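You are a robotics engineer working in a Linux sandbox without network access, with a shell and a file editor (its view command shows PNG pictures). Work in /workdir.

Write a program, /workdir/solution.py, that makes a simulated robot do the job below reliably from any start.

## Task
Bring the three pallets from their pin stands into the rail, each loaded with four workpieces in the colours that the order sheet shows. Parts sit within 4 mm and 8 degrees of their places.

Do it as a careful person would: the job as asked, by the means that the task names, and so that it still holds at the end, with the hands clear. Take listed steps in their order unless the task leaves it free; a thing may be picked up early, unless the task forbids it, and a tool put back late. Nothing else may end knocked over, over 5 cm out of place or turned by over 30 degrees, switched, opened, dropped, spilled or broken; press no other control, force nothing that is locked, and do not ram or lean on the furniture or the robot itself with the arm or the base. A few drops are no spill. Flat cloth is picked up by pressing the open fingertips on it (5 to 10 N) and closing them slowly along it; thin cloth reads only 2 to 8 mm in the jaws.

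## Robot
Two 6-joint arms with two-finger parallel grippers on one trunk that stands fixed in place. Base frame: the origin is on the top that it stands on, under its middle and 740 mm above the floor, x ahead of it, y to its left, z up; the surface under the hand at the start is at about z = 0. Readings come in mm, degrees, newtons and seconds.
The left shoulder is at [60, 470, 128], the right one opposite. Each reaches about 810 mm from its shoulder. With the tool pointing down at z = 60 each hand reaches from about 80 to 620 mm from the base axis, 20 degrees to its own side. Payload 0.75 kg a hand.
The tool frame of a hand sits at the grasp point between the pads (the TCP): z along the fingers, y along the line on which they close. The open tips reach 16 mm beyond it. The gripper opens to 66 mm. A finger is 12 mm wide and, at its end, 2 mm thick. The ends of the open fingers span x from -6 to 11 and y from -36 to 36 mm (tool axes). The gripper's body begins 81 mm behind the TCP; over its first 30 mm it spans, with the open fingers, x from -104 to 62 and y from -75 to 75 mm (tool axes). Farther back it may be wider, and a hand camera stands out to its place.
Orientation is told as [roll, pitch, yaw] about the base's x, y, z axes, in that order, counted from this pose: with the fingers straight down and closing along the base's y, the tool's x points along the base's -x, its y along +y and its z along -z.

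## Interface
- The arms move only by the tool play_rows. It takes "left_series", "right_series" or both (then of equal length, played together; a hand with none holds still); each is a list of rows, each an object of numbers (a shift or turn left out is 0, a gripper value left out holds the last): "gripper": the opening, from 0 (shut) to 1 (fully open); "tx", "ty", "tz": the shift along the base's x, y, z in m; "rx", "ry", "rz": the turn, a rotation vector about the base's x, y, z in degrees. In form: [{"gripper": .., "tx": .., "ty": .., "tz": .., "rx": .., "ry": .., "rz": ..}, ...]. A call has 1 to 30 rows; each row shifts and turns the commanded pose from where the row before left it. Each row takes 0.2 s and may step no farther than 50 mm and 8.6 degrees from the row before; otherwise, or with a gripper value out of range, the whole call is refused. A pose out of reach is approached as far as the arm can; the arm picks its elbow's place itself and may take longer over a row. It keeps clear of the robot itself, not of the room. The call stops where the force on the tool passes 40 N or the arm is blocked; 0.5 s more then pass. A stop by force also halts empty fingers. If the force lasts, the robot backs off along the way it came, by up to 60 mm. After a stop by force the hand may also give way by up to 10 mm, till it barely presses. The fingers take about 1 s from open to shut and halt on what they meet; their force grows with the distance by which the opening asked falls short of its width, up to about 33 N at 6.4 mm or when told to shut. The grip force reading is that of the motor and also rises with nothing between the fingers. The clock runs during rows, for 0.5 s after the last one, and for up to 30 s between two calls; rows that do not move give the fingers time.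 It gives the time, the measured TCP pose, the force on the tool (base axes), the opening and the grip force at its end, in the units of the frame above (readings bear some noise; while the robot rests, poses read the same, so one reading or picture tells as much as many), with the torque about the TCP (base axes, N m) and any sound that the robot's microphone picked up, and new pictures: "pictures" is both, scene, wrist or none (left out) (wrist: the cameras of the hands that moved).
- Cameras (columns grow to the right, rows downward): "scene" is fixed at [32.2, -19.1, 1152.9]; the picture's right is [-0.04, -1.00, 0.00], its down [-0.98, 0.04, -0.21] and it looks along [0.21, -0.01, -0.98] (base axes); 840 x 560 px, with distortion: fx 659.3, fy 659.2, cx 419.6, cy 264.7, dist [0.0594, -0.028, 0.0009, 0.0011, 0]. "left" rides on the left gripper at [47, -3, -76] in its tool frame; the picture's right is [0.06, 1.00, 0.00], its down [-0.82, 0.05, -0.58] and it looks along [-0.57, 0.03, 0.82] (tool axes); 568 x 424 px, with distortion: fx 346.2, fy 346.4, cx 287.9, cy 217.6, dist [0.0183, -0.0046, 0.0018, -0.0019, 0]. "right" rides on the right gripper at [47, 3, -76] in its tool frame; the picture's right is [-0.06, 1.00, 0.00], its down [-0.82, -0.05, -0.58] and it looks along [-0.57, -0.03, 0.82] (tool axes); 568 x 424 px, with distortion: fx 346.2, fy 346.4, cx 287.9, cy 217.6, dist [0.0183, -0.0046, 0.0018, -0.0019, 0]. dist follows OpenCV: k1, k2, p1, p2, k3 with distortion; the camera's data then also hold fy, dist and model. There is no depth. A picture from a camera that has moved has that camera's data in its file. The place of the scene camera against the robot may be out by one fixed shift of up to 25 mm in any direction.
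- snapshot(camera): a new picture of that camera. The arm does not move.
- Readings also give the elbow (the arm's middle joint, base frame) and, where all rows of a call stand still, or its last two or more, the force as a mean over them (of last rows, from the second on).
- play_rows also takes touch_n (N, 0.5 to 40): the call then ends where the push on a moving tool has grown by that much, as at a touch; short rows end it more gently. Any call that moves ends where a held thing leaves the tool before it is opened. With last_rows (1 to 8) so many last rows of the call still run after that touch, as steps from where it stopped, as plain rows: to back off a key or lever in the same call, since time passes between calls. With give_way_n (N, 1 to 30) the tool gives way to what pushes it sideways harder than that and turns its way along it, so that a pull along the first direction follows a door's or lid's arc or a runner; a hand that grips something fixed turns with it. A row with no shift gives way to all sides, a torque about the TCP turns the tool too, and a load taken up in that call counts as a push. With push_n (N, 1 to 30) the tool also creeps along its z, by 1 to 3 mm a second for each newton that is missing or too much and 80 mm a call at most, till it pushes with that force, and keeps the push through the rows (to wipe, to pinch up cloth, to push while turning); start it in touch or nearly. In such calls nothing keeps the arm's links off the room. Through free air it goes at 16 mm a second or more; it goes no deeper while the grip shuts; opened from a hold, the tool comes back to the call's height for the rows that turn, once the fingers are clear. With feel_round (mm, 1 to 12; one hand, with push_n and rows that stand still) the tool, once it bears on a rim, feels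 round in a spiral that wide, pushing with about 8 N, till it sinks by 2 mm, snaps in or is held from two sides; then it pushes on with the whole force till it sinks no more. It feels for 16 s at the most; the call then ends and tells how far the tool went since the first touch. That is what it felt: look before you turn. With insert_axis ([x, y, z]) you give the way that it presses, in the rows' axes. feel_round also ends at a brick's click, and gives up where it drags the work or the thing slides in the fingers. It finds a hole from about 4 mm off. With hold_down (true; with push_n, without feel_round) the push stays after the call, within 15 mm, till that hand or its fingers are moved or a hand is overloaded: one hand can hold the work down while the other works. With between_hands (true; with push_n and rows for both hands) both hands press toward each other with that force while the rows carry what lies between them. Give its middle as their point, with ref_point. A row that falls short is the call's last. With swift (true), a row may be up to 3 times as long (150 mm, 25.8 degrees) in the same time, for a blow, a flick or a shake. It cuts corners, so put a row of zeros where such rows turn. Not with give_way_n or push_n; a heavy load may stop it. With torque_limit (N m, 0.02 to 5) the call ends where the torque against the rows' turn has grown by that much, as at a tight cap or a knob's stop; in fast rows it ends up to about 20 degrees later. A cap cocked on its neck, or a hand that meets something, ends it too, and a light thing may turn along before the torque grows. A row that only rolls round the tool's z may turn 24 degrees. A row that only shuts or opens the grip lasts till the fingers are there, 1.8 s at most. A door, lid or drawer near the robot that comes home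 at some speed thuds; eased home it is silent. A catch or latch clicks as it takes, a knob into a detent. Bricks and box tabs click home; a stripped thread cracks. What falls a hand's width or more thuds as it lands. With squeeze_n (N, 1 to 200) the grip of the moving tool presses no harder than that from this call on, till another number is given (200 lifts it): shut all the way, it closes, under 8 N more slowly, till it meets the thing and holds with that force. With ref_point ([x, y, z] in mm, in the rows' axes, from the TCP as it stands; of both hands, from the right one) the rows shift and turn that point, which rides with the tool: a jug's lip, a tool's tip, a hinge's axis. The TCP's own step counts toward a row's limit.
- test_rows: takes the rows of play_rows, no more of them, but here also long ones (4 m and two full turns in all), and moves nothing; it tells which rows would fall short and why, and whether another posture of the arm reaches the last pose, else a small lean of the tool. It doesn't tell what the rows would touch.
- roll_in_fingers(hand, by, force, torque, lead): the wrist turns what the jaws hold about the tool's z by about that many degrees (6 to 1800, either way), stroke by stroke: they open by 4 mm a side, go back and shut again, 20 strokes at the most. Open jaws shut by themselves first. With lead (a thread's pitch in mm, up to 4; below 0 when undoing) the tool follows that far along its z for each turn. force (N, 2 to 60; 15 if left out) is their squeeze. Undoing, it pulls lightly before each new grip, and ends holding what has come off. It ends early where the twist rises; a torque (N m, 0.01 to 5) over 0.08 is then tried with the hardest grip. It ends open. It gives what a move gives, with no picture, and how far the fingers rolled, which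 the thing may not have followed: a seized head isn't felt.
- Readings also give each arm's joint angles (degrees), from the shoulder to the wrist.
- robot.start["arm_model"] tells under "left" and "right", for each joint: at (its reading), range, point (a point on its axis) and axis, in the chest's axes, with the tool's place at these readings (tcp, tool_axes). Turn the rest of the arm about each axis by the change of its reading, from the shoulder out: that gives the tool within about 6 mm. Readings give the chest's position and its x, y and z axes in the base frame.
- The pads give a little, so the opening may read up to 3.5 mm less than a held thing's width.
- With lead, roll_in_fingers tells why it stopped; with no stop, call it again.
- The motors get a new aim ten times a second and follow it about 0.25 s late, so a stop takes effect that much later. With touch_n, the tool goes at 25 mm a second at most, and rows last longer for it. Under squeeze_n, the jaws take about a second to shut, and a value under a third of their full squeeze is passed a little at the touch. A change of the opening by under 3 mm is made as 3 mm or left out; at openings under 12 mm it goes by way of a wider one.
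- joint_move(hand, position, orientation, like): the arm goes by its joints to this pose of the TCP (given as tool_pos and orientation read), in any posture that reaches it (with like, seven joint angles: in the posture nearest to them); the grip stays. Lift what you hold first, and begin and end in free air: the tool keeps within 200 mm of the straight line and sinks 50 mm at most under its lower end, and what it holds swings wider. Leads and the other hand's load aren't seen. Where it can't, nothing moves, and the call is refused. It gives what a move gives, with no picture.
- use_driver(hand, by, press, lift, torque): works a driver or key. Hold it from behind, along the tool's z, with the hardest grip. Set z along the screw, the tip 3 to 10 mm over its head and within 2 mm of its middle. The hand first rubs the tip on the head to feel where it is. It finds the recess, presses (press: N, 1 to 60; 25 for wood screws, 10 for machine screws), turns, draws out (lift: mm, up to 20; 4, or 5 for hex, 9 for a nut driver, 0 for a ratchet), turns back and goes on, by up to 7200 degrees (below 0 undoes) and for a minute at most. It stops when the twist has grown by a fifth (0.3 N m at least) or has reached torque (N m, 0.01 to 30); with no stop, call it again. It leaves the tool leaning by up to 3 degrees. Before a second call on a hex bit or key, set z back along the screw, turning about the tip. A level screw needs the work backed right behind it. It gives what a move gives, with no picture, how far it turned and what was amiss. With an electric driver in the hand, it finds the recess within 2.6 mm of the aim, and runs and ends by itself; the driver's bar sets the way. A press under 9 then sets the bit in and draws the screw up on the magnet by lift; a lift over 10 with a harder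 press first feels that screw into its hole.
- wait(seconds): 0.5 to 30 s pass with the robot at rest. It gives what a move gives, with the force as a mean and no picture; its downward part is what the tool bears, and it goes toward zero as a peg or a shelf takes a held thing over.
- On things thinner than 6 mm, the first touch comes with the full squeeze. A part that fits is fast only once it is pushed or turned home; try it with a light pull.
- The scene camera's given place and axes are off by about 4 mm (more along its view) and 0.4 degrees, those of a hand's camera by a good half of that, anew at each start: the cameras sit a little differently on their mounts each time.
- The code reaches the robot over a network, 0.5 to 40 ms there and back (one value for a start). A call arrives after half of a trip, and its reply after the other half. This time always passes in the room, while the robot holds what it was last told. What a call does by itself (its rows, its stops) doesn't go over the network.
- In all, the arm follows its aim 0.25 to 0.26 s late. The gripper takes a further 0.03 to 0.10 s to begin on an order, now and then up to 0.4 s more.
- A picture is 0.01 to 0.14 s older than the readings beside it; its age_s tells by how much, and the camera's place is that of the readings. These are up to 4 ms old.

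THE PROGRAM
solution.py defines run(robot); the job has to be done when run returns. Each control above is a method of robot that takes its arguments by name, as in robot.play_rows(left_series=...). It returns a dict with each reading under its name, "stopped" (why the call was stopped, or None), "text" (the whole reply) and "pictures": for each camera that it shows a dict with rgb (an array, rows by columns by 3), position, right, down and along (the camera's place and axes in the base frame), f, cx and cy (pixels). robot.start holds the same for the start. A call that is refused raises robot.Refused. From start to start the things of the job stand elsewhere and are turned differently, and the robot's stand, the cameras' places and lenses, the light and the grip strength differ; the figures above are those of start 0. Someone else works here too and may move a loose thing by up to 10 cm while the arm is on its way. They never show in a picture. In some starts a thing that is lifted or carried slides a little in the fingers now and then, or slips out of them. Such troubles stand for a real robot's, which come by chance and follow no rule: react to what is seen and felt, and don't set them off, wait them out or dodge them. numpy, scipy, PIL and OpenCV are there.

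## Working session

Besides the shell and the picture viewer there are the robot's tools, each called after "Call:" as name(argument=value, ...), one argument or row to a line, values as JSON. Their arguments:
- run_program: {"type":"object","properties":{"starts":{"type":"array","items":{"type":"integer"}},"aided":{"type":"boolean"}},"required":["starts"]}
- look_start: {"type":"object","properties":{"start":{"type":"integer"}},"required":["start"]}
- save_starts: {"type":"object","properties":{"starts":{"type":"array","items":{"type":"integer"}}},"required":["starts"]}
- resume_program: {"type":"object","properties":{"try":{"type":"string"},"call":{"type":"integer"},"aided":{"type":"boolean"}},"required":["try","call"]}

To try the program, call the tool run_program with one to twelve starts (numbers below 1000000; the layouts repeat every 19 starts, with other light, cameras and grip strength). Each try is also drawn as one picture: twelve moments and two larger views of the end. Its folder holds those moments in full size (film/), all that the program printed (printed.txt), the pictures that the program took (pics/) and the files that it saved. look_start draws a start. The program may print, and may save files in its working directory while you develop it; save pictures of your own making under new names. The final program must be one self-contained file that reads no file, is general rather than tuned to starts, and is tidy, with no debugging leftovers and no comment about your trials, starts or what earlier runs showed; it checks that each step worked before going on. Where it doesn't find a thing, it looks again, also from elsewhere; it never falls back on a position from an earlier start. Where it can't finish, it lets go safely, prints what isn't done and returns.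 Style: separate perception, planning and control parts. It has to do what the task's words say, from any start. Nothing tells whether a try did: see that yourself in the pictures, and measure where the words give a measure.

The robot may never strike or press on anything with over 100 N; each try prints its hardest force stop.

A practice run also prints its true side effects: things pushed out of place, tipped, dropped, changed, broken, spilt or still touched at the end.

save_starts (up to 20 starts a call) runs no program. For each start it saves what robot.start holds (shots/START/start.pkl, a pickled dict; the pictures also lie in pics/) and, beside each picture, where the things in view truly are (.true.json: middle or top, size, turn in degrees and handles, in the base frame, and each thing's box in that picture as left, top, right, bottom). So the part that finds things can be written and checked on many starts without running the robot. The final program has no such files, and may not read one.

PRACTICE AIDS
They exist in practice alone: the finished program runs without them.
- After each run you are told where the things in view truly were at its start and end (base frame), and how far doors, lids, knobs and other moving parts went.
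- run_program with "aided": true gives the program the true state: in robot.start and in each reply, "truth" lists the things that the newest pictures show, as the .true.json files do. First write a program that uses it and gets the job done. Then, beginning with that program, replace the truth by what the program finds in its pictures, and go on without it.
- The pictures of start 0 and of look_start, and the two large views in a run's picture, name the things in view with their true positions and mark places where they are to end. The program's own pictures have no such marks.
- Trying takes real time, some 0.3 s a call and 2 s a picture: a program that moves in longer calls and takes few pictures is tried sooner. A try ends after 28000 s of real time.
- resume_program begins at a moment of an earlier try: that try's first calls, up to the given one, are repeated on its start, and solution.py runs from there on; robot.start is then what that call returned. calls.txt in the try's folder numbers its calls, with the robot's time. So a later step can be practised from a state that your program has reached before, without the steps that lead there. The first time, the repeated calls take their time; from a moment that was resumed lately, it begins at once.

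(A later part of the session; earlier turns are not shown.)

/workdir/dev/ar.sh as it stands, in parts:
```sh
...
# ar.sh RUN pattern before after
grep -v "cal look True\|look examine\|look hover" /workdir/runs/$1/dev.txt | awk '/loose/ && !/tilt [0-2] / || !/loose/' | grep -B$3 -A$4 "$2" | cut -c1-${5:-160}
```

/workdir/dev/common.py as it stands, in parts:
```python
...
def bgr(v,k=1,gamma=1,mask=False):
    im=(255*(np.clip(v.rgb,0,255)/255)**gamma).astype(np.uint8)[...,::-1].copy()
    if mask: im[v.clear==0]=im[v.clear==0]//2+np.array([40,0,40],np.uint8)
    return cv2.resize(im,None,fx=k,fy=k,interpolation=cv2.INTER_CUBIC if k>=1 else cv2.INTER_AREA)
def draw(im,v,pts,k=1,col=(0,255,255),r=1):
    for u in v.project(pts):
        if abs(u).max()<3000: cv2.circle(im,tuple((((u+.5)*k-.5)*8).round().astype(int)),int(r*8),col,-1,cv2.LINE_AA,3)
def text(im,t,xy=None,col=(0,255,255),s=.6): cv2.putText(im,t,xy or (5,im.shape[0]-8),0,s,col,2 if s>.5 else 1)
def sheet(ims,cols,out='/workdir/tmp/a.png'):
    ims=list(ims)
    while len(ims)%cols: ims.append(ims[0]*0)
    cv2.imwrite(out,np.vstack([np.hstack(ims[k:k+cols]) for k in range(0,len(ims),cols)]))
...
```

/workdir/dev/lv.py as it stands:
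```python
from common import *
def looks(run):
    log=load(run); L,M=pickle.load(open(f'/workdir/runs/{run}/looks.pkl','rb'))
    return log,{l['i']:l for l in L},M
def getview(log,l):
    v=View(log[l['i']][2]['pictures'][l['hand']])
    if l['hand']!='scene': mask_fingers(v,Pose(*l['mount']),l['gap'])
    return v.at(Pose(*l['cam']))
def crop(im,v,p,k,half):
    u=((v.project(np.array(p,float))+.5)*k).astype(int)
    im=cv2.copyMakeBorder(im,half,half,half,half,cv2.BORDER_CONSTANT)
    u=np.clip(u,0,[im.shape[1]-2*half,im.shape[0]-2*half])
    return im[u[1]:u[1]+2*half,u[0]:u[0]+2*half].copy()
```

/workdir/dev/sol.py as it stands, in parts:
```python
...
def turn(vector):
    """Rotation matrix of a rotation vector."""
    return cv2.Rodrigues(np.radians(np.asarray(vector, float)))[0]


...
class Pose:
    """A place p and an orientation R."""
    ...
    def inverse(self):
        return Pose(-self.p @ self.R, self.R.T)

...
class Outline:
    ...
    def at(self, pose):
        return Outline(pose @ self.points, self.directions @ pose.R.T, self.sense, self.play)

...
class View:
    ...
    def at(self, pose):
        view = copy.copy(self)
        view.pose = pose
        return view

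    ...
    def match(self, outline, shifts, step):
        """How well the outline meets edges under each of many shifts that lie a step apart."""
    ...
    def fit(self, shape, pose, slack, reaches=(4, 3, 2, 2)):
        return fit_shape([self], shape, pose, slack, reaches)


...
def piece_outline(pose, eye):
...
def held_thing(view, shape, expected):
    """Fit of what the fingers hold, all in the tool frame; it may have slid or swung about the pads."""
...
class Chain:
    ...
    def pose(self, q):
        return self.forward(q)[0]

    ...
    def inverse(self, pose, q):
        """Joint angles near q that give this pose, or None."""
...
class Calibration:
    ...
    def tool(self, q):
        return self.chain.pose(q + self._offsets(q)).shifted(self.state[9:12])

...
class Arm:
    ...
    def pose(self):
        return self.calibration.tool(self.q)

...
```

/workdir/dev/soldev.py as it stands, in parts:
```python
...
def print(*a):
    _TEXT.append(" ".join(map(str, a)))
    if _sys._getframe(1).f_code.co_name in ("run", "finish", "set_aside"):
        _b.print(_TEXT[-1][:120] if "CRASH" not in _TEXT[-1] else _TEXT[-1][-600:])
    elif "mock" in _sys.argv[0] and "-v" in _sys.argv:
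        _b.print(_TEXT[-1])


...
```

```bash
cd /workdir/dev; cat > t34.py <<'E'
from lv import *
import re
ims=[]
for run,ids in (('010_start4',(576,586)),('010_start0',(429,440))):
    log,L,M=looks(run)
    for i in ids:
        v=getview(log,L[i]); tool=Pose(*L[i]['tool']); vv=v.at(tool.inverse()@v.pose)
        T=[t for t in log[i][2]['truth'] if 'workpiece' in t['name'] and t['centre'][2]>60]
        print(i,T)
        f=held_thing(vv,piece_outline,Pose([3,0,17],turn(Y*180)))
        im=bgr(vv,1,.7); draw(im,vv,piece_outline(f.pose,vv.pose.p).points); print(f.pose.p,f.pose.axis,f.support)
        ims.append(crop(im,vv,[3,0,10],1,150))
sheet(ims,4)
E
python t34.py; grep "cal look" ../runs/010_start4/dev.txt | sed 's/  */ /g; s/cal look//' | awk 'NR>95' | cut -c1-70 | paste - - | head -40
```

```text
576 [{'name': 'tall silver workpiece', 'centre': [235.0, 43.0, 79.0], 'size': [40.0, 40.0, 30.0], 'yaw': 102.0, 'tilt': 1, 'foot_top_z': [64.0, 95.0]}]
[  3.44   0.14  15.38] [-0.02 -0.00 -1.00] 0.6842105263157895
586 [{'name': 'tall silver workpiece', 'centre': [238.0, 44.0, 79.0], 'size': [40.0, 40.0, 30.0], 'yaw': 99.0, 'tilt': 22, 'foot_top_z': [54.0, 103.0]}]
[  3.01   0.27  17.85] [-0.04 -0.00 -1.00] 0.8166666666666667
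429 [{'name': 'tall black workpiece', 'centre': [244.0, 59.0, 89.0], 'size': [40.0, 40.0, 30.0], 'yaw': 142.0, 'tilt': 0, 'foot_top_z': [74.0, 105.0]}]
[  3.29   0.27  18.00] [ 0.03 -0.01 -1.00] 0.8524590163934426
440 [{'name': 'tall black workpiece', 'centre': [240.0, 53.0, 87.0], 'size': [40.0, 40.0, 30.0], 'yaw': 126.0, 'tilt': 21, 'foot_top_z': [66.0, 109.0]}]
[  4.35   0.02  16.80] [-0.02  0.01 -1.00] 0.8032786885245902
[493 t1157]  True [ 0.3 -0.0 0.1] [ 0.0 0.0 -1.0] /10	[495 t1161]  True [-0.0 -0.0 -0.2] [ 0.0 -0.0 -1.0] /10
[498 t1178]  True [-0.2 0.1 -1.1] [-0.0 -1.0 -0.0] /10	[500 t1183]  True [-0.0 0.0 -0.7] [ 1.0 1.0 -0.0] /10
[502 t1187]  True [ 0.0 -0.0 -0.8] [ 1.0 1.0 0.0] /10	[504 t1195]  True [-0.2 0.0 -0.3] [-1.0 -1.0 0.0] /10
[506 t1199]  True [ 0.0 0.0 0.1] [ 0.0 -1.0 -1.0] /10	[508 t1204]  True [ 0.2 0.0 -0.0] [ 0.0 1.0 -1.0] /10
[511 t1220]  True [-0.1 0.1 -1.6] [-1.0 1.0 0.0] /10	[513 t1224]  True [ 0.0 -0.0 -1.6] [-1.0 -0.0 -1.0] /10
[515 t1229]  True [-0.4 0.0 -1.8] [-1.0 0.0 -1.0] /10	[517 t1236]  True [ 0.3 -0.0 0.1] [-1.0 1.0 0.0] /10
[519 t1241]  True [ 0.4 -0.0 0.2] [ 0.0 0.0 1.0] /10	[521 t1245]  True [ 0.2 0.0 -0.5] [ 0.0 0.0 0.0] /10
[524 t1256]  True [ 0.1 -0.0 2.0] [ 1.0 1.0 -2.0] /10	[529 t1275]  True [-0.2 -0.0 -0.1] [ 0.0 0.0 1.0] /10
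[531 t1280]  True [-0.2 -0.0 0.1] [-0.0 0.0 1.0] /10	[533 t1284]  True [-0.1 0.0 -0.1] [-0.0 1.0 0.0] /10
[536 t1302]  True [-0.0 -0.0 -1.0] [-0.0 0.0 -2.0] /10	[538 t1306]  True [-0.3 -0.1 -1.7] [ 0.0 0.0 -2.0] /10
[541 t1320]  True [-0.0 0.0 -0.1] [ 0.0 -0.0 0.0] /10	[565 t1356]  True [ 0.1 -0.0 0.2] [ 0.0 -0.0 -1.0] /10
[568 t1363]  True [-0.1 0.1 0.0] [-1.0 2.0 -1.0] /10	[576 t1378]  True [-0.2 0.0 0.3] [-1.0 -1.0 -0.0] /10
[586 t1395]  True [ 0.2 0.0 -0.1] [-1.0 1.0 -0.0] /10	[597 t1413]  True [-0.2 0.0 0.3] [-1.0 -1.0 -0.0] /10
[607 t1428]  True [-0.4 0.0 0.3] [-1.0 -1.0 -0.0] /10	[617 t1445]  True [-0.0 0.0 -0.0] [-2.0 -0.0 -0.0] /10
[630 t1463]  True [-0.0 0.0 0.0] [-2.0 -0.0 -0.0] /10	[642 t1483]  False [-10.8 0.0 -0.7] [ -1.0 -32.0 -1.0] /10
[655 t1512]  True [-0.1 -0.1 -0.1] [-1.0 2.0 1.0] /10	[662 t1527]  True [-0.3 -0.0 0.2] [ 1.0 0.0 -0.0] /10
[672 t1542]  True [-0.3 -0.0 0.2] [ 1.0 0.0 -1.0] /10	[686 t1562]  True [-0.3 -0.0 0.3] [ 2.0 -0.0 0.0] /10
[688 t1568]  True [-0.2 -0.0 -0.3] [-1.0 1.0 2.0] /10	[698 t1585]  True [-0.2 0.0 -0.2] [-0.0 1.0 -0.0] /10
[710 t1602]  True [-0.2 0.0 -0.0] [-0.0 1.0 -0.0] /10	[714 t1616]  True [-0.2 0.0 1.0] [-1.0 -0.0 0.0] /10
[721 t1628]  True [-0.2 0.0 -0.0] [-1.0 -1.0 0.0] /10	[732 t1644]  True [-0.3 0.0 0.0] [-1.0 -1.0 -0.0] /10
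[742 t1658]  True [-0.5 0.0 0.2] [-1.0 -1.0 -1.0] /10	[752 t1672]  True [-0.3 0.0 0.0] [-1.0 -0.0 0.0] /10
[764 t1693]  True [ 0.2 0.0 0.1] [-1.0 -0.0 -1.0] /10	[773 t1708]  True [-0.3 0.0 0.4] [-2.0 -1.0 -0.0] /10
[776 t1716]  True [-0.6 -0.0 0.9] [-1.0 -0.0 -1.0] /10	[783 t1729]  True [-0.1 -0.0 -0.1] [ 1.0 0.0 -1.0] /10
[797 t1748]  True [-0.0 -0.0 0.1] [ 0.0 1.0 -1.0] /10	[799 t1753]  True [ 0.3 0.0 0.2] [ 1.0 -0.0 0.0] /10
[801 t1756]  True [-0.1 0.0 0.1] [ 1.0 -1.0 -1.0] /10	[813 t1775]  True [ 0.2 -0.0 0.5] [ 0.0 0.0 0.0] /10
[816 t1787]  True [ 0.2 0.0 0.3] [ 0.0 -0.0 -0.0] /10	
```

View /workdir/tmp/a.png

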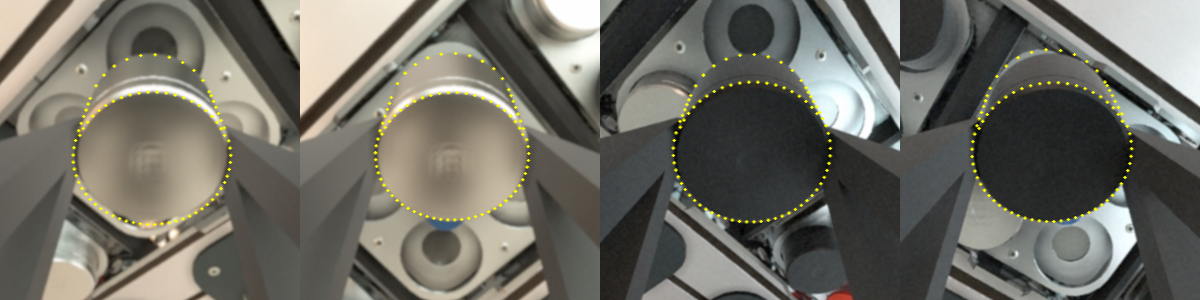

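```bash
cd /workdir/dev; cat > hs.py <<'E'
"""dataset of held pieces: (run,i,view in the tool frame, expected, logged result, true tilt against the tool)"""
from lv import *
import re,os
def held(runs):
  for run in runs:
    log,L,M=looks(run); f=f'/workdir/runs/{run}/dev.txt'
    if not os.path.exists(f): f=f'/workdir/runs/{run}/printed.txt'
    last=None
    for l in open(f):
        m=re.match(r'\[(\d+) t\d+\]\s+miss \S+ (\w+) \[(.*)\]',l)
        if m: last=(m[2],np.array(m[3].split(),float))
        m=re.match(r'\[(\d+) t\d+\]\s+held_thing \w+ \[(.*)\] yaw (\S+) tilt (\S+) sup (\S+)',l)
        if not m or last[0]=='pallet': continue
        i=int(m[1]); v=getview(log,L[i]); tool=Pose(*L[i]['tool']); vv=v.at(tool.inverse()@v.pose)
        T=[t for t in log[i][2].get('truth',[]) if 'workpiece' in t['name'] and t['centre'][2]>60]
        yield dict(run=run,i=i,view=vv,kind=last[0],p=np.array(m[2].split(),float),swing=180-float(m[4]),sup=float(m[5]),tool_tilt=180-tool.tilt,true=T[0]['tilt'] if T else None)
RUNS=[r for r in sorted(os.listdir('/workdir/runs')) if r[:3]>='007' and r[:3]!='008' and os.path.exists(f'/workdir/runs/{r}/looks.pkl')]
if __name__=='__main__':
    n=0; ims=[]
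    for d in held(RUNS):
        n+=1
        if d['swing']>5:
            print(d['run'],d['i'],d['kind'],d['p'],'swing %.0f sup %.2f tool %.0f true'%(d['swing'],d['sup'],d['tool_tilt']),d['true'])
            if len(ims)<24 and d['tool_tilt']<4:
                vv=d['view']; im=bgr(vv,1,.7)
                f=max((vv.fit(piece_outline,Pose(d['p'],turn(Y*(180+s*d['swing']))),[.1]*6,(2,)) for s in(1,-1)),key=lambda f:f.support)
                draw(im,vv,piece_outline(f.pose,vv.pose.p).points); im=crop(im,vv,[3,0,10],1,120); text(im,f"{d['run'][2]}{d['run'][9:]}:{d['i']} {d['swing']:.0f}",s=.5); ims.append(im)
    print(n); sheet(ims,6)
E
python hs.py
```

```text
009_start13 336 black [ 2.10 -0.10 15.30] swing 6 sup 0.87 tool 4 true None
009_start2 272 red [  1.50   0.00  16.10] swing 8 sup 0.97 tool 9 true None
009_start8 378 silver [  0.20   0.30  18.50] swing 16 sup 0.77 tool 16 true None
010_start0 172 black [-7.60  0.00 10.50] swing 20 sup 0.38 tool 0 true 56
010_start0 175 black [-2.50 -0.50 13.20] swing 60 sup 0.63 tool 0 true 55
010_start0 388 silver [-3.20 -0.20 22.50] swing 16 sup 0.85 tool 1 true 173
010_start0 429 black [-3.30  0.10 20.50] swing 20 sup 0.83 tool 0 true 0
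010_start0 440 black [-2.20  0.50 21.10] swing 24 sup 0.77 tool 20 true 21
010_start0 470 black [  4.00   0.30  15.70] swing 19 sup 0.91 tool 15 true 5
010_start13 324 black [  2.10   0.20  16.70] swing 9 sup 0.93 tool 1 true 9
010_start13 335 black [  2.10   0.30  16.60] swing 11 sup 0.86 tool 9 true 2
010_start13 467 black [-1.80  0.00  7.20] swing 21 sup 0.81 tool 2 true 1
010_start13 476 black [  4.30   0.30  10.00] swing 29 sup 0.76 tool 21 true 26
010_start13 479 black [ 1.90 -0.10 15.60] swing 7 sup 0.91 tool 29 true 35
010_start4 232 black [  3.00   0.40  16.20] swing 8 sup 0.91 tool 7 true 180
010_start4 576 silver [  1.00   0.20  11.70] swing 21 sup 0.78 tool 1 true 1
010_start4 607 silver [ 0.60 -0.20 18.10] swing 17 sup 0.86 tool 3 true 15
010_start4 617 silver [-0.80  0.30 19.40] swing 17 sup 0.86 tool 17 true 6
010_start4 630 silver [-1.60  0.50 20.10] swing 18 sup 0.93 tool 18 true 7
010_start4 642 silver [-1.30  0.30 20.30] swing 18 sup 0.87 tool 18 true 7
010_start4 752 silver [-1.40  0.90 17.20] swing 19 sup 0.71 tool 1 true 1
181
```

View /workdir/tmp/a.png

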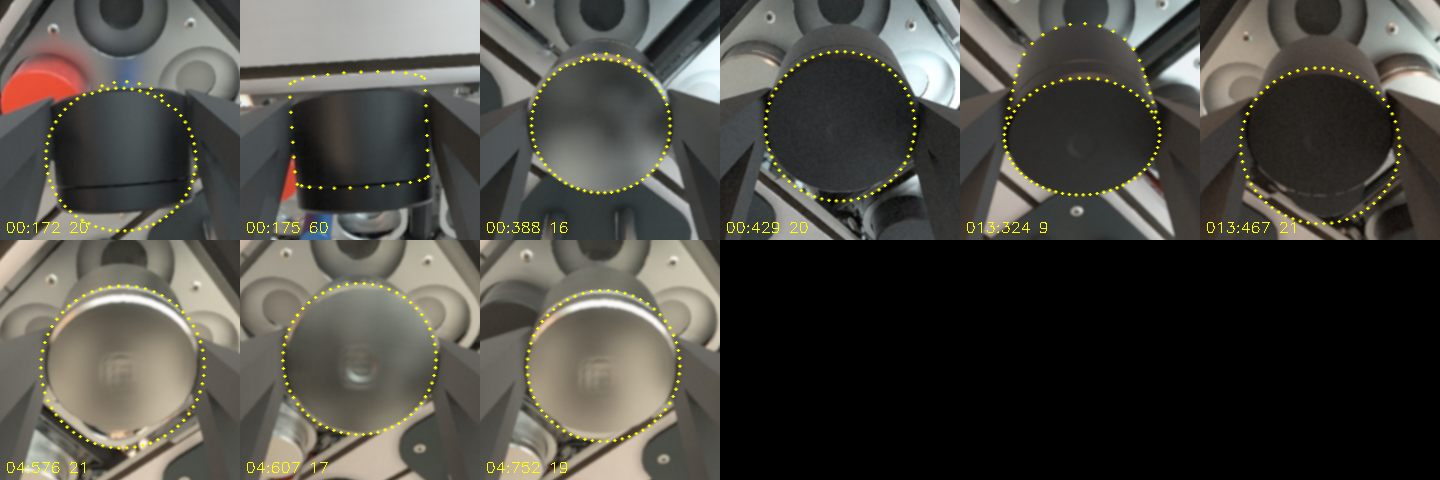

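```bash
cd /workdir; ls; wc -l src/*.py; cat dev/build.sh; ls runs | tail -20
```

```text
dev
pics
runs
shots
solution.py
src
start0
tmp
  178 src/a_geometry.py
  210 src/b_view.py
  143 src/c_bench.py
  235 src/d_things.py
   48 src/e_survey.py
   78 src/f_stray.py
  142 src/g_model.py
  157 src/h_arm.py
  328 src/m_plan.py
  375 src/p_job.py
 1894 total
#!/bin/bash
# build.sh [dev|final]: dev/sol.py always; solution.py with or without the logging tail
cd /workdir; cat src/[a-z]_*.py > dev/sol.py; python -c "import ast;ast.parse(open('dev/sol.py').read())" || exit 1
cat dev/sol.py dev/tail.py > dev/soldev.py
[ "$1" = dev ] && cp dev/soldev.py solution.py
[ "$1" = faults ] && cat dev/soldev.py dev/faults.py > solution.py
[ "$1" = final ] && cp dev/sol.py solution.py
python -m pyflakes dev/sol.py 2>/dev/null; true
004_start0
005_start1
005_start5
006_start0
006_start14
006_start6
007_start0
007_start14
007_start6
008_start0
009_start1
009_start13
009_start17
009_start2
009_start4
009_start7
009_start8
010_start0
010_start13
010_start4
```

```bash
cd /workdir; cat src/a_geometry.py src/b_view.py
```

```text
"""Bring three pallets into the rail and load them as the order sheet shows.

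Lengths are in mm and angles in degrees.  The world frame is the bench as the
scene camera sees it: z = 0 on its top, y along its slots.  Each arm learns
from its hand camera how its readings relate to that frame.

Parts: geometry, perception, control, planning, and the job that ties them up.
"""
import copy
from collections import Counter
from contextlib import suppress
from dataclasses import dataclass
from typing import NamedTuple

import cv2
import numpy as np
from scipy import ndimage
from scipy.optimize import least_squares, linear_sum_assignment

# =============================================================================
# Geometry
# =============================================================================

X, Y, Z = np.eye(3)

SLOT_PITCH = 50.0
PAD = np.array([3.0, 0.0, 9.0])               # where the pads bear, in the tool frame

PIECE_RADIUS, PIECE_HEIGHT = 20.0, 30.0       # a piece's frame is at its middle

PALLET_HALF = 52.0                            # a pallet's frame is at its foot
POCKET_OFFSET, POCKET_RADIUS, HOLE_RADIUS = 27.0, 21.3, 10.8
POCKET_FLOOR, POCKET_RIM = 3.0, 14.3
SCREW_OFFSET = 45.0
HANDLE_RADIUS, HANDLE_TOP = 8.0, 56.0
CORNERS = ((1, 1), (1, -1), (-1, 1), (-1, -1))

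TRAY_FLOOR = 4.0
STAND_HEIGHT, STAND_PITCH, STAND_SETBACK = 54.0, 160.0, 150.0
PIN_OFFSET, PIN_RADIUS, PIN_TOP = 36.0, 5.0, 66.0
BAYS, BAY_PITCH, RAIL_FLOOR = range(3), 124.0, 3.0     # bay 0 is the left one
RAIL_FROM_SLOT = 20.0                         # its middle, from the slot that it is bolted in
WALL_INNER, WALL_OUTER, WALL_TOP = 55.0, 58.0, 20.0


class Trouble(Exception):
    """A step did not work out; the job takes a fresh look and goes on."""


def turn(vector):
    """Rotation matrix of a rotation vector."""
    return cv2.Rodrigues(np.radians(np.asarray(vector, float)))[0]


def turn_vector(matrix):
    return np.degrees(cv2.Rodrigues(matrix)[0].ravel())


def turn_onto(a, b):
    """The shortest turn that brings direction a onto direction b."""
    return turn(unit(np.cross(a, b)) * angle(a, b))


def norm(v):
    return np.linalg.norm(v, axis=-1)


def apart(a, b):
    """Distance between two points as seen from above."""
    return norm(a[..., :2] - b[..., :2])


def unit(v):
    return v / np.maximum(norm(v), 1e-12)[..., None]


def angle(a, b):
    return np.degrees(np.arctan2(norm(np.cross(a, b)), a @ b))


def wrap(value, period):
    return (value + period / 2) % period - period / 2


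def span(half, step):
    """Evenly spaced values about zero."""
    count = round(half / step)
    return np.arange(-count, count + 1) * float(step)


def grid(*axes):
    return np.stack(np.meshgrid(*axes, indexing="ij"), -1).reshape(-1, len(axes)).astype(float)


def leanings(most, step):
    """Turns that tip the z axis every way, about a step apart."""
    for tilt in np.arange(0, most + 1, step):
        count = max(1, round(360 * np.sin(np.radians(tilt)) / step))
        for heading in np.arange(count) * 360 / count:
            yield turn(turn(Z * heading) @ Y * tilt)


class Pose:
    """A place p and an orientation R."""

    def __init__(self, p, R=np.eye(3)):
        self.p, self.R = np.array(p, float), R

    def __matmul__(self, other):
        if isinstance(other, Pose):
            return Pose(self @ other.p, self.R @ other.R)
        return np.asarray(other, float) @ self.R.T + self.p

    def inverse(self):
        return Pose(-self.p @ self.R, self.R.T)

    def shifted(self, shift):
        return Pose(self.p + shift, self.R)

    def raised(self, height):
        return Pose([*self.p[:2], height], self.R)

    def moved(self, step):
        """The pose after a step: a shift and a turn about its own origin."""
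        return Pose(self.p + step[:3], turn(step[3:]) @ self.R)

    def step_to(self, other):
        return np.r_[other.p - self.p, turn_vector(other.R @ self.R.T)]

    @property
    def axis(self):
        return self.R[:, 2]

    @property
    def tilt(self):
        return angle(self.axis, Z)

    @property
    def yaw(self):
        return np.degrees(np.arctan2(-self.R[0, 1], self.R[1, 1]))


def upright(p, yaw=0.0):
    return Pose(p, turn(Z * yaw))


def downward(p, yaw=0.0):
    """Tool pose with the fingers straight down."""
    return Pose(p, turn(Z * yaw) @ np.diag([-1.0, 1.0, -1.0]))


def straight(start, goal, stride):
    """Poses on the straight way to a goal, at most a stride apart and closer at both ends."""
    step = start.step_to(goal)
    count = max(2, int(np.ceil(1.5 * max(norm(step[:3]), 6 * norm(step[3:])) / stride)))
    return [start.moved(step * s * s * (3 - 2 * s)) for s in np.arange(1, count + 1) / count]


def nearest_rotation(columns):
    u, _, vt = np.linalg.svd(np.array(columns, float).T)
    return u @ vt


def seat(pallet, corner):
    """Pose of a piece that is down in one of the pallet's pockets."""
    return pallet @ Pose([*np.multiply(corner, POCKET_OFFSET), POCKET_FLOOR + PIECE_HEIGHT / 2])


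def bay_pose(rail, bay):
    """Pose of a pallet that is flat in the middle of a bay."""
    return Pose(rail + Y * (1 - bay) * BAY_PITCH)


def squared(pose):
    """The same pallet, told with the quarter turn that is nearest to the rail's."""
    return pose @ upright([0, 0, 0], wrap(pose.yaw, 90) - pose.yaw)


# =============================================================================
# Perception: pictures, and outlines matched to them
# =============================================================================

class Outline:
    """Points on a thing's edges, each with the edge's direction, sense and play.

    A sense of +1 or -1 tells which side is brighter; 0 leaves that open.
    The play is how far to either side the edge may show, as on a bevel.
    """

    def __init__(self, points, directions, sense=0, play=0.0):
        self.points = points
        self.directions = np.broadcast_to(directions, points.shape)
        self.sense = np.broadcast_to(sense, len(points))
        self.play = np.broadcast_to(play, len(points))

    def __len__(self):
        return len(self.points)

    def __getitem__(self, chosen):
        return Outline(self.points[chosen], self.directions[chosen], self.sense[chosen], self.play[chosen])

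    def at(self, pose):
        return Outline(pose @ self.points, self.directions @ pose.R.T, self.sense, self.play)

    def facing(self, eye):
        """For level, counter-clockwise edges: which have their outside turned to the eye."""
        return np.sum((eye - self.points) * np.cross(self.directions, Z), -1) > 0


def joined(parts):
    return Outline(*(np.concatenate([getattr(part, name) for part in parts])
                     for name in ("points", "directions", "sense", "play")))


def line(start, end, count, sense=0):
    along = np.subtract(end, start, dtype=float)
    return Outline(start + np.outer((np.arange(count) + 0.5) / count, along), unit(along), sense)


def circle(centre, radius, count, sense=0, play=0.0):
    a = np.arange(count) * 2 * np.pi / count
    outward = np.c_[np.cos(a), np.sin(a), 0 * a]
    return Outline(centre + radius * outward, np.cross(Z, outward), sense, play)


def flanks(eye, radius, low, high, count):
    """The two lines where a cylinder about the z axis ends in the picture."""
    toward = unit(eye * [1, 1, 0])
    cos = min(radius / max(norm(eye[:2]), 1e-6), 1.0)
    feet = [radius * (cos * toward + side * np.sqrt(1 - cos ** 2) * np.cross(Z, toward)) for side in (-1, 1)]
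    return joined([line(foot + Z * low, foot + Z * high, count if cos < 0.8 else 0) for foot in feet])


def behind(points, eye, pose, radius, height):
    """Which points a cylinder hides from the eye."""
    local = pose.inverse()
    start, ray = local @ eye, local @ points - local @ eye
    ends = np.sort((np.array([[-height / 2], [height / 2]]) - start[2]) / (ray[:, 2] + 1e-9), axis=0)
    closest = -(ray[:, :2] @ start[:2]) / (np.sum(ray[:, :2] ** 2, -1) + 1e-9)
    reach = np.clip(closest, ends[0], np.minimum(ends[1], 1))
    return (ends[0] < 1) & (norm(start[:2] + reach[:, None] * ray[:, :2]) < radius)


@dataclass
class Fit:
    pose: Pose
    support: float      # share of the outline in sight that lies on an edge
    seen: float         # share of the outline that is in sight


class View:
    """A picture without its distortion, and the pose of the camera that took it."""

    def __init__(self, picture):
        self.K = np.array([[picture["f"], 0, picture["cx"]],
                           [0, picture.get("fy", picture["f"]), picture["cy"]], [0, 0, 1.0]])
        size = picture["rgb"].shape[1::-1]
        u, v = cv2.initUndistortRectifyMap(self.K, np.array(picture.get("dist", np.zeros(5)), float),
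                                           None, self.K, size, cv2.CV_32FC1)
        raw = cv2.remap(picture["rgb"].astype(np.float32), u, v, cv2.INTER_CUBIC, borderMode=cv2.BORDER_REPLICATE)
        self.rgb = np.maximum(cv2.GaussianBlur(raw, (0, 0), 0.8), 0)
        self.clear = ((u > 2) & (u < size[0] - 3) & (v > 2) & (v < size[1] - 3)).astype(np.uint8)
        self.pose = Pose(picture["position"], nearest_rotation([picture[k] for k in ("right", "down", "along")]))
        self._fields = {}

    def at(self, pose):
        view = copy.copy(self)
        view.pose = pose
        return view

    def _homogeneous(self, vectors):
        return vectors @ (self.pose.R @ self.K.T)

    def project(self, points):
        h = self._homogeneous(points - self.pose.p)
        return h[..., :2] / np.maximum(h[..., 2:], 1e-3)

    def rays(self, pixels):
        return np.concatenate([pixels, np.ones_like(pixels[..., :1])], -1) @ np.linalg.inv(self.K).T @ self.pose.R.T

    def scale(self, point):
        """Pixels per mm at a point."""
        return self.K[0, 0] / max((point - self.pose.p) @ self.pose.axis, 20.0)

    @staticmethod
    def read(image, pixels, how=cv2.INTER_LINEAR):
        table = np.clip(pixels, -9, 9999).astype(np.float32).reshape(-1, int(np.prod(pixels.shape[1:-1])), 2)
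        parts = [cv2.remap(image, table[i:i + 30000], None, how) for i in range(0, len(table), 30000)]
        return np.concatenate(parts or [image[:0, :1]]).reshape(pixels.shape[:-1] + image.shape[2:])

    def sees(self, points):
        return self.read(self.clear, self.project(points), cv2.INTER_NEAREST) > 0

    def colours(self, points):
        return self.read(self.rgb, self.project(points))

    def plan(self, xs, ys, z):
        """Brightness on a level grid, and where that is in sight."""
        points = grid(xs, ys, [z]).reshape(len(xs), len(ys), 3)
        return self.colours(points).mean(-1), self.sees(points)

    def _field(self, blur):
        """Edge direction at each pixel as a doubled angle, of length 1 where the edge is plain."""
        if blur not in self._fields:
            image = cv2.GaussianBlur(np.sqrt(self.rgb + 8), (0, 0), blur)
            gv, gu = np.gradient(image, axis=(0, 1))
            uu, vv, uv = (np.sum(a * b, -1) for a, b in ((gu, gu), (gv, gv), (gu, gv)))
            floor = 0.09 / np.hypot(blur, 0.8)
            self._fields[blur] = np.dstack([uu - vv, 2 * uv]) / (uu + vv + np.float32(floor ** 2))[..., None]
        return self._fields[blur]

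    def match(self, outline, shifts, step):
        """How well the outline meets edges under each of many shifts that lie a step apart."""
        blur = float(np.clip(round(step * self.scale(outline.points.mean(0)) * 0.9) / 2, 0.5, 4))
        field = self._field(blur) * self.clear[..., None]
        start = self._homogeneous(outline.points - self.pose.p).astype(np.float32)
        along = self._homogeneous(outline.directions).astype(np.float32)
        scores = []
        for i in range(0, len(shifts), 2000):
            h = start + self._homogeneous(shifts[i:i + 2000]).astype(np.float32)[:, None]
            pixels = h[..., :2] / np.maximum(h[..., 2:], 1e-3)
            tu, tv = (along[:, k] - pixels[..., k] * along[:, 2] for k in (0, 1))
            found = self.read(field, pixels)
            agree = (found[..., 0] * (tv * tv - tu * tu) - found[..., 1] * 2 * tu * tv) / (tu * tu + tv * tv + 1e-9)
            seen = self.read(self.clear, pixels, cv2.INTER_NEAREST).sum(1)
            scores.append(agree.sum(1) / np.maximum(seen, 0.6 * len(outline)))
        return np.concatenate(scores)

    def edges(self, outline, reach):
        """For each point the way across the edge, how far off the edge is, and whether there is one."""
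        pixels = self.project(outline.points)
        along = unit(self.project(outline.points + 0.1 * outline.directions) - pixels)
        across = np.c_[-along[:, 1], along[:, 0]]
        offsets = span(reach + 0.5, 0.25)
        band = pixels[:, None] + offsets[:, None] * across[:, None]
        profile = sum(self.read(self.rgb, band + side * along[:, None], cv2.INTER_CUBIC) for side in (-1, 0, 1)) / 3
        slope = profile[:, 4:] - profile[:, :-4]
        strength = np.where(outline.sense[:, None] == 0, norm(slope), outline.sense[:, None] * slope.sum(-1) / 3 ** 0.5)
        best = strength.argmax(1)
        found = (best > 0) & (best < strength.shape[1] - 1) & (strength.max(1) > 1.5 + 0.03 * profile.mean((1, 2)))
        return across, offsets[2 + best], found

    def compare(self, shape, pose, reach):
        """A shape against the picture: the share of it in sight and, for each point of that, its edge."""
        whole = shape(pose, self.pose.p)
        outline = whole[self.sees(whole.points)]
        if len(outline) < 8:
            return 0.0, None
        pixels, play = self.project(outline.points), outline.play * self.scale(pose.p)
        across, offset, found = self.edges(outline, reach + play.max())
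        pull = np.stack([np.sum((self.project(outline.points + 0.01 * e) - pixels) * across, -1) * 100
                         for e in (X, Y, Z)], -1)
        slopes = np.c_[pull, np.radians(np.cross(outline.points - pose.p, pull))]
        return len(outline) / len(whole), (slopes, offset, found, play)

    def fit(self, shape, pose, slack, reaches=(4, 3, 2, 2)):
        return fit_shape([self], shape, pose, slack, reaches)


def fit_shape(views, shape, pose, slack, reaches):
    """Settle a shape on the edges in these pictures, looking for them within so many pixels in turn.

    shape(pose, eye) gives the outline in the world; slack tells how far the
    shift and the turn may be expected to go.
    """
    first, stiffness = pose, np.diag(np.asarray(slack, float) ** -2)
    for reach in reaches:
        seen, edges = zip(*(view.compare(shape, pose, reach) for view in views))
        if not any(seen):
            return Fit(first, 0.0, 0.0)
        slopes, offset, found, play = map(np.concatenate, zip(*filter(None, edges)))
        step = np.zeros(6)
        for width in np.geomspace(reach, reach / 4, 6):
            weighted = slopes.T * (found / (1 + play ** 2 + ((offset - slopes @ step) / width) ** 2))
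            step = np.linalg.solve(weighted @ slopes + stiffness, weighted @ offset - stiffness @ first.step_to(pose))
        pose = pose.moved(step)
    return Fit(pose, np.mean(found & (np.abs(offset - slopes @ step) < 0.8 + play)), np.mean(seen))


def peaks(scores, places, spacing, count):
    """Indices of the best scores whose places lie apart from each other."""
    scores, chosen = scores.copy(), []
    while len(chosen) < count and scores.max() > 0:
        chosen.append(int(scores.argmax()))
        scores[norm(places - places[chosen[-1]]) < spacing] = -1
    return chosen
```

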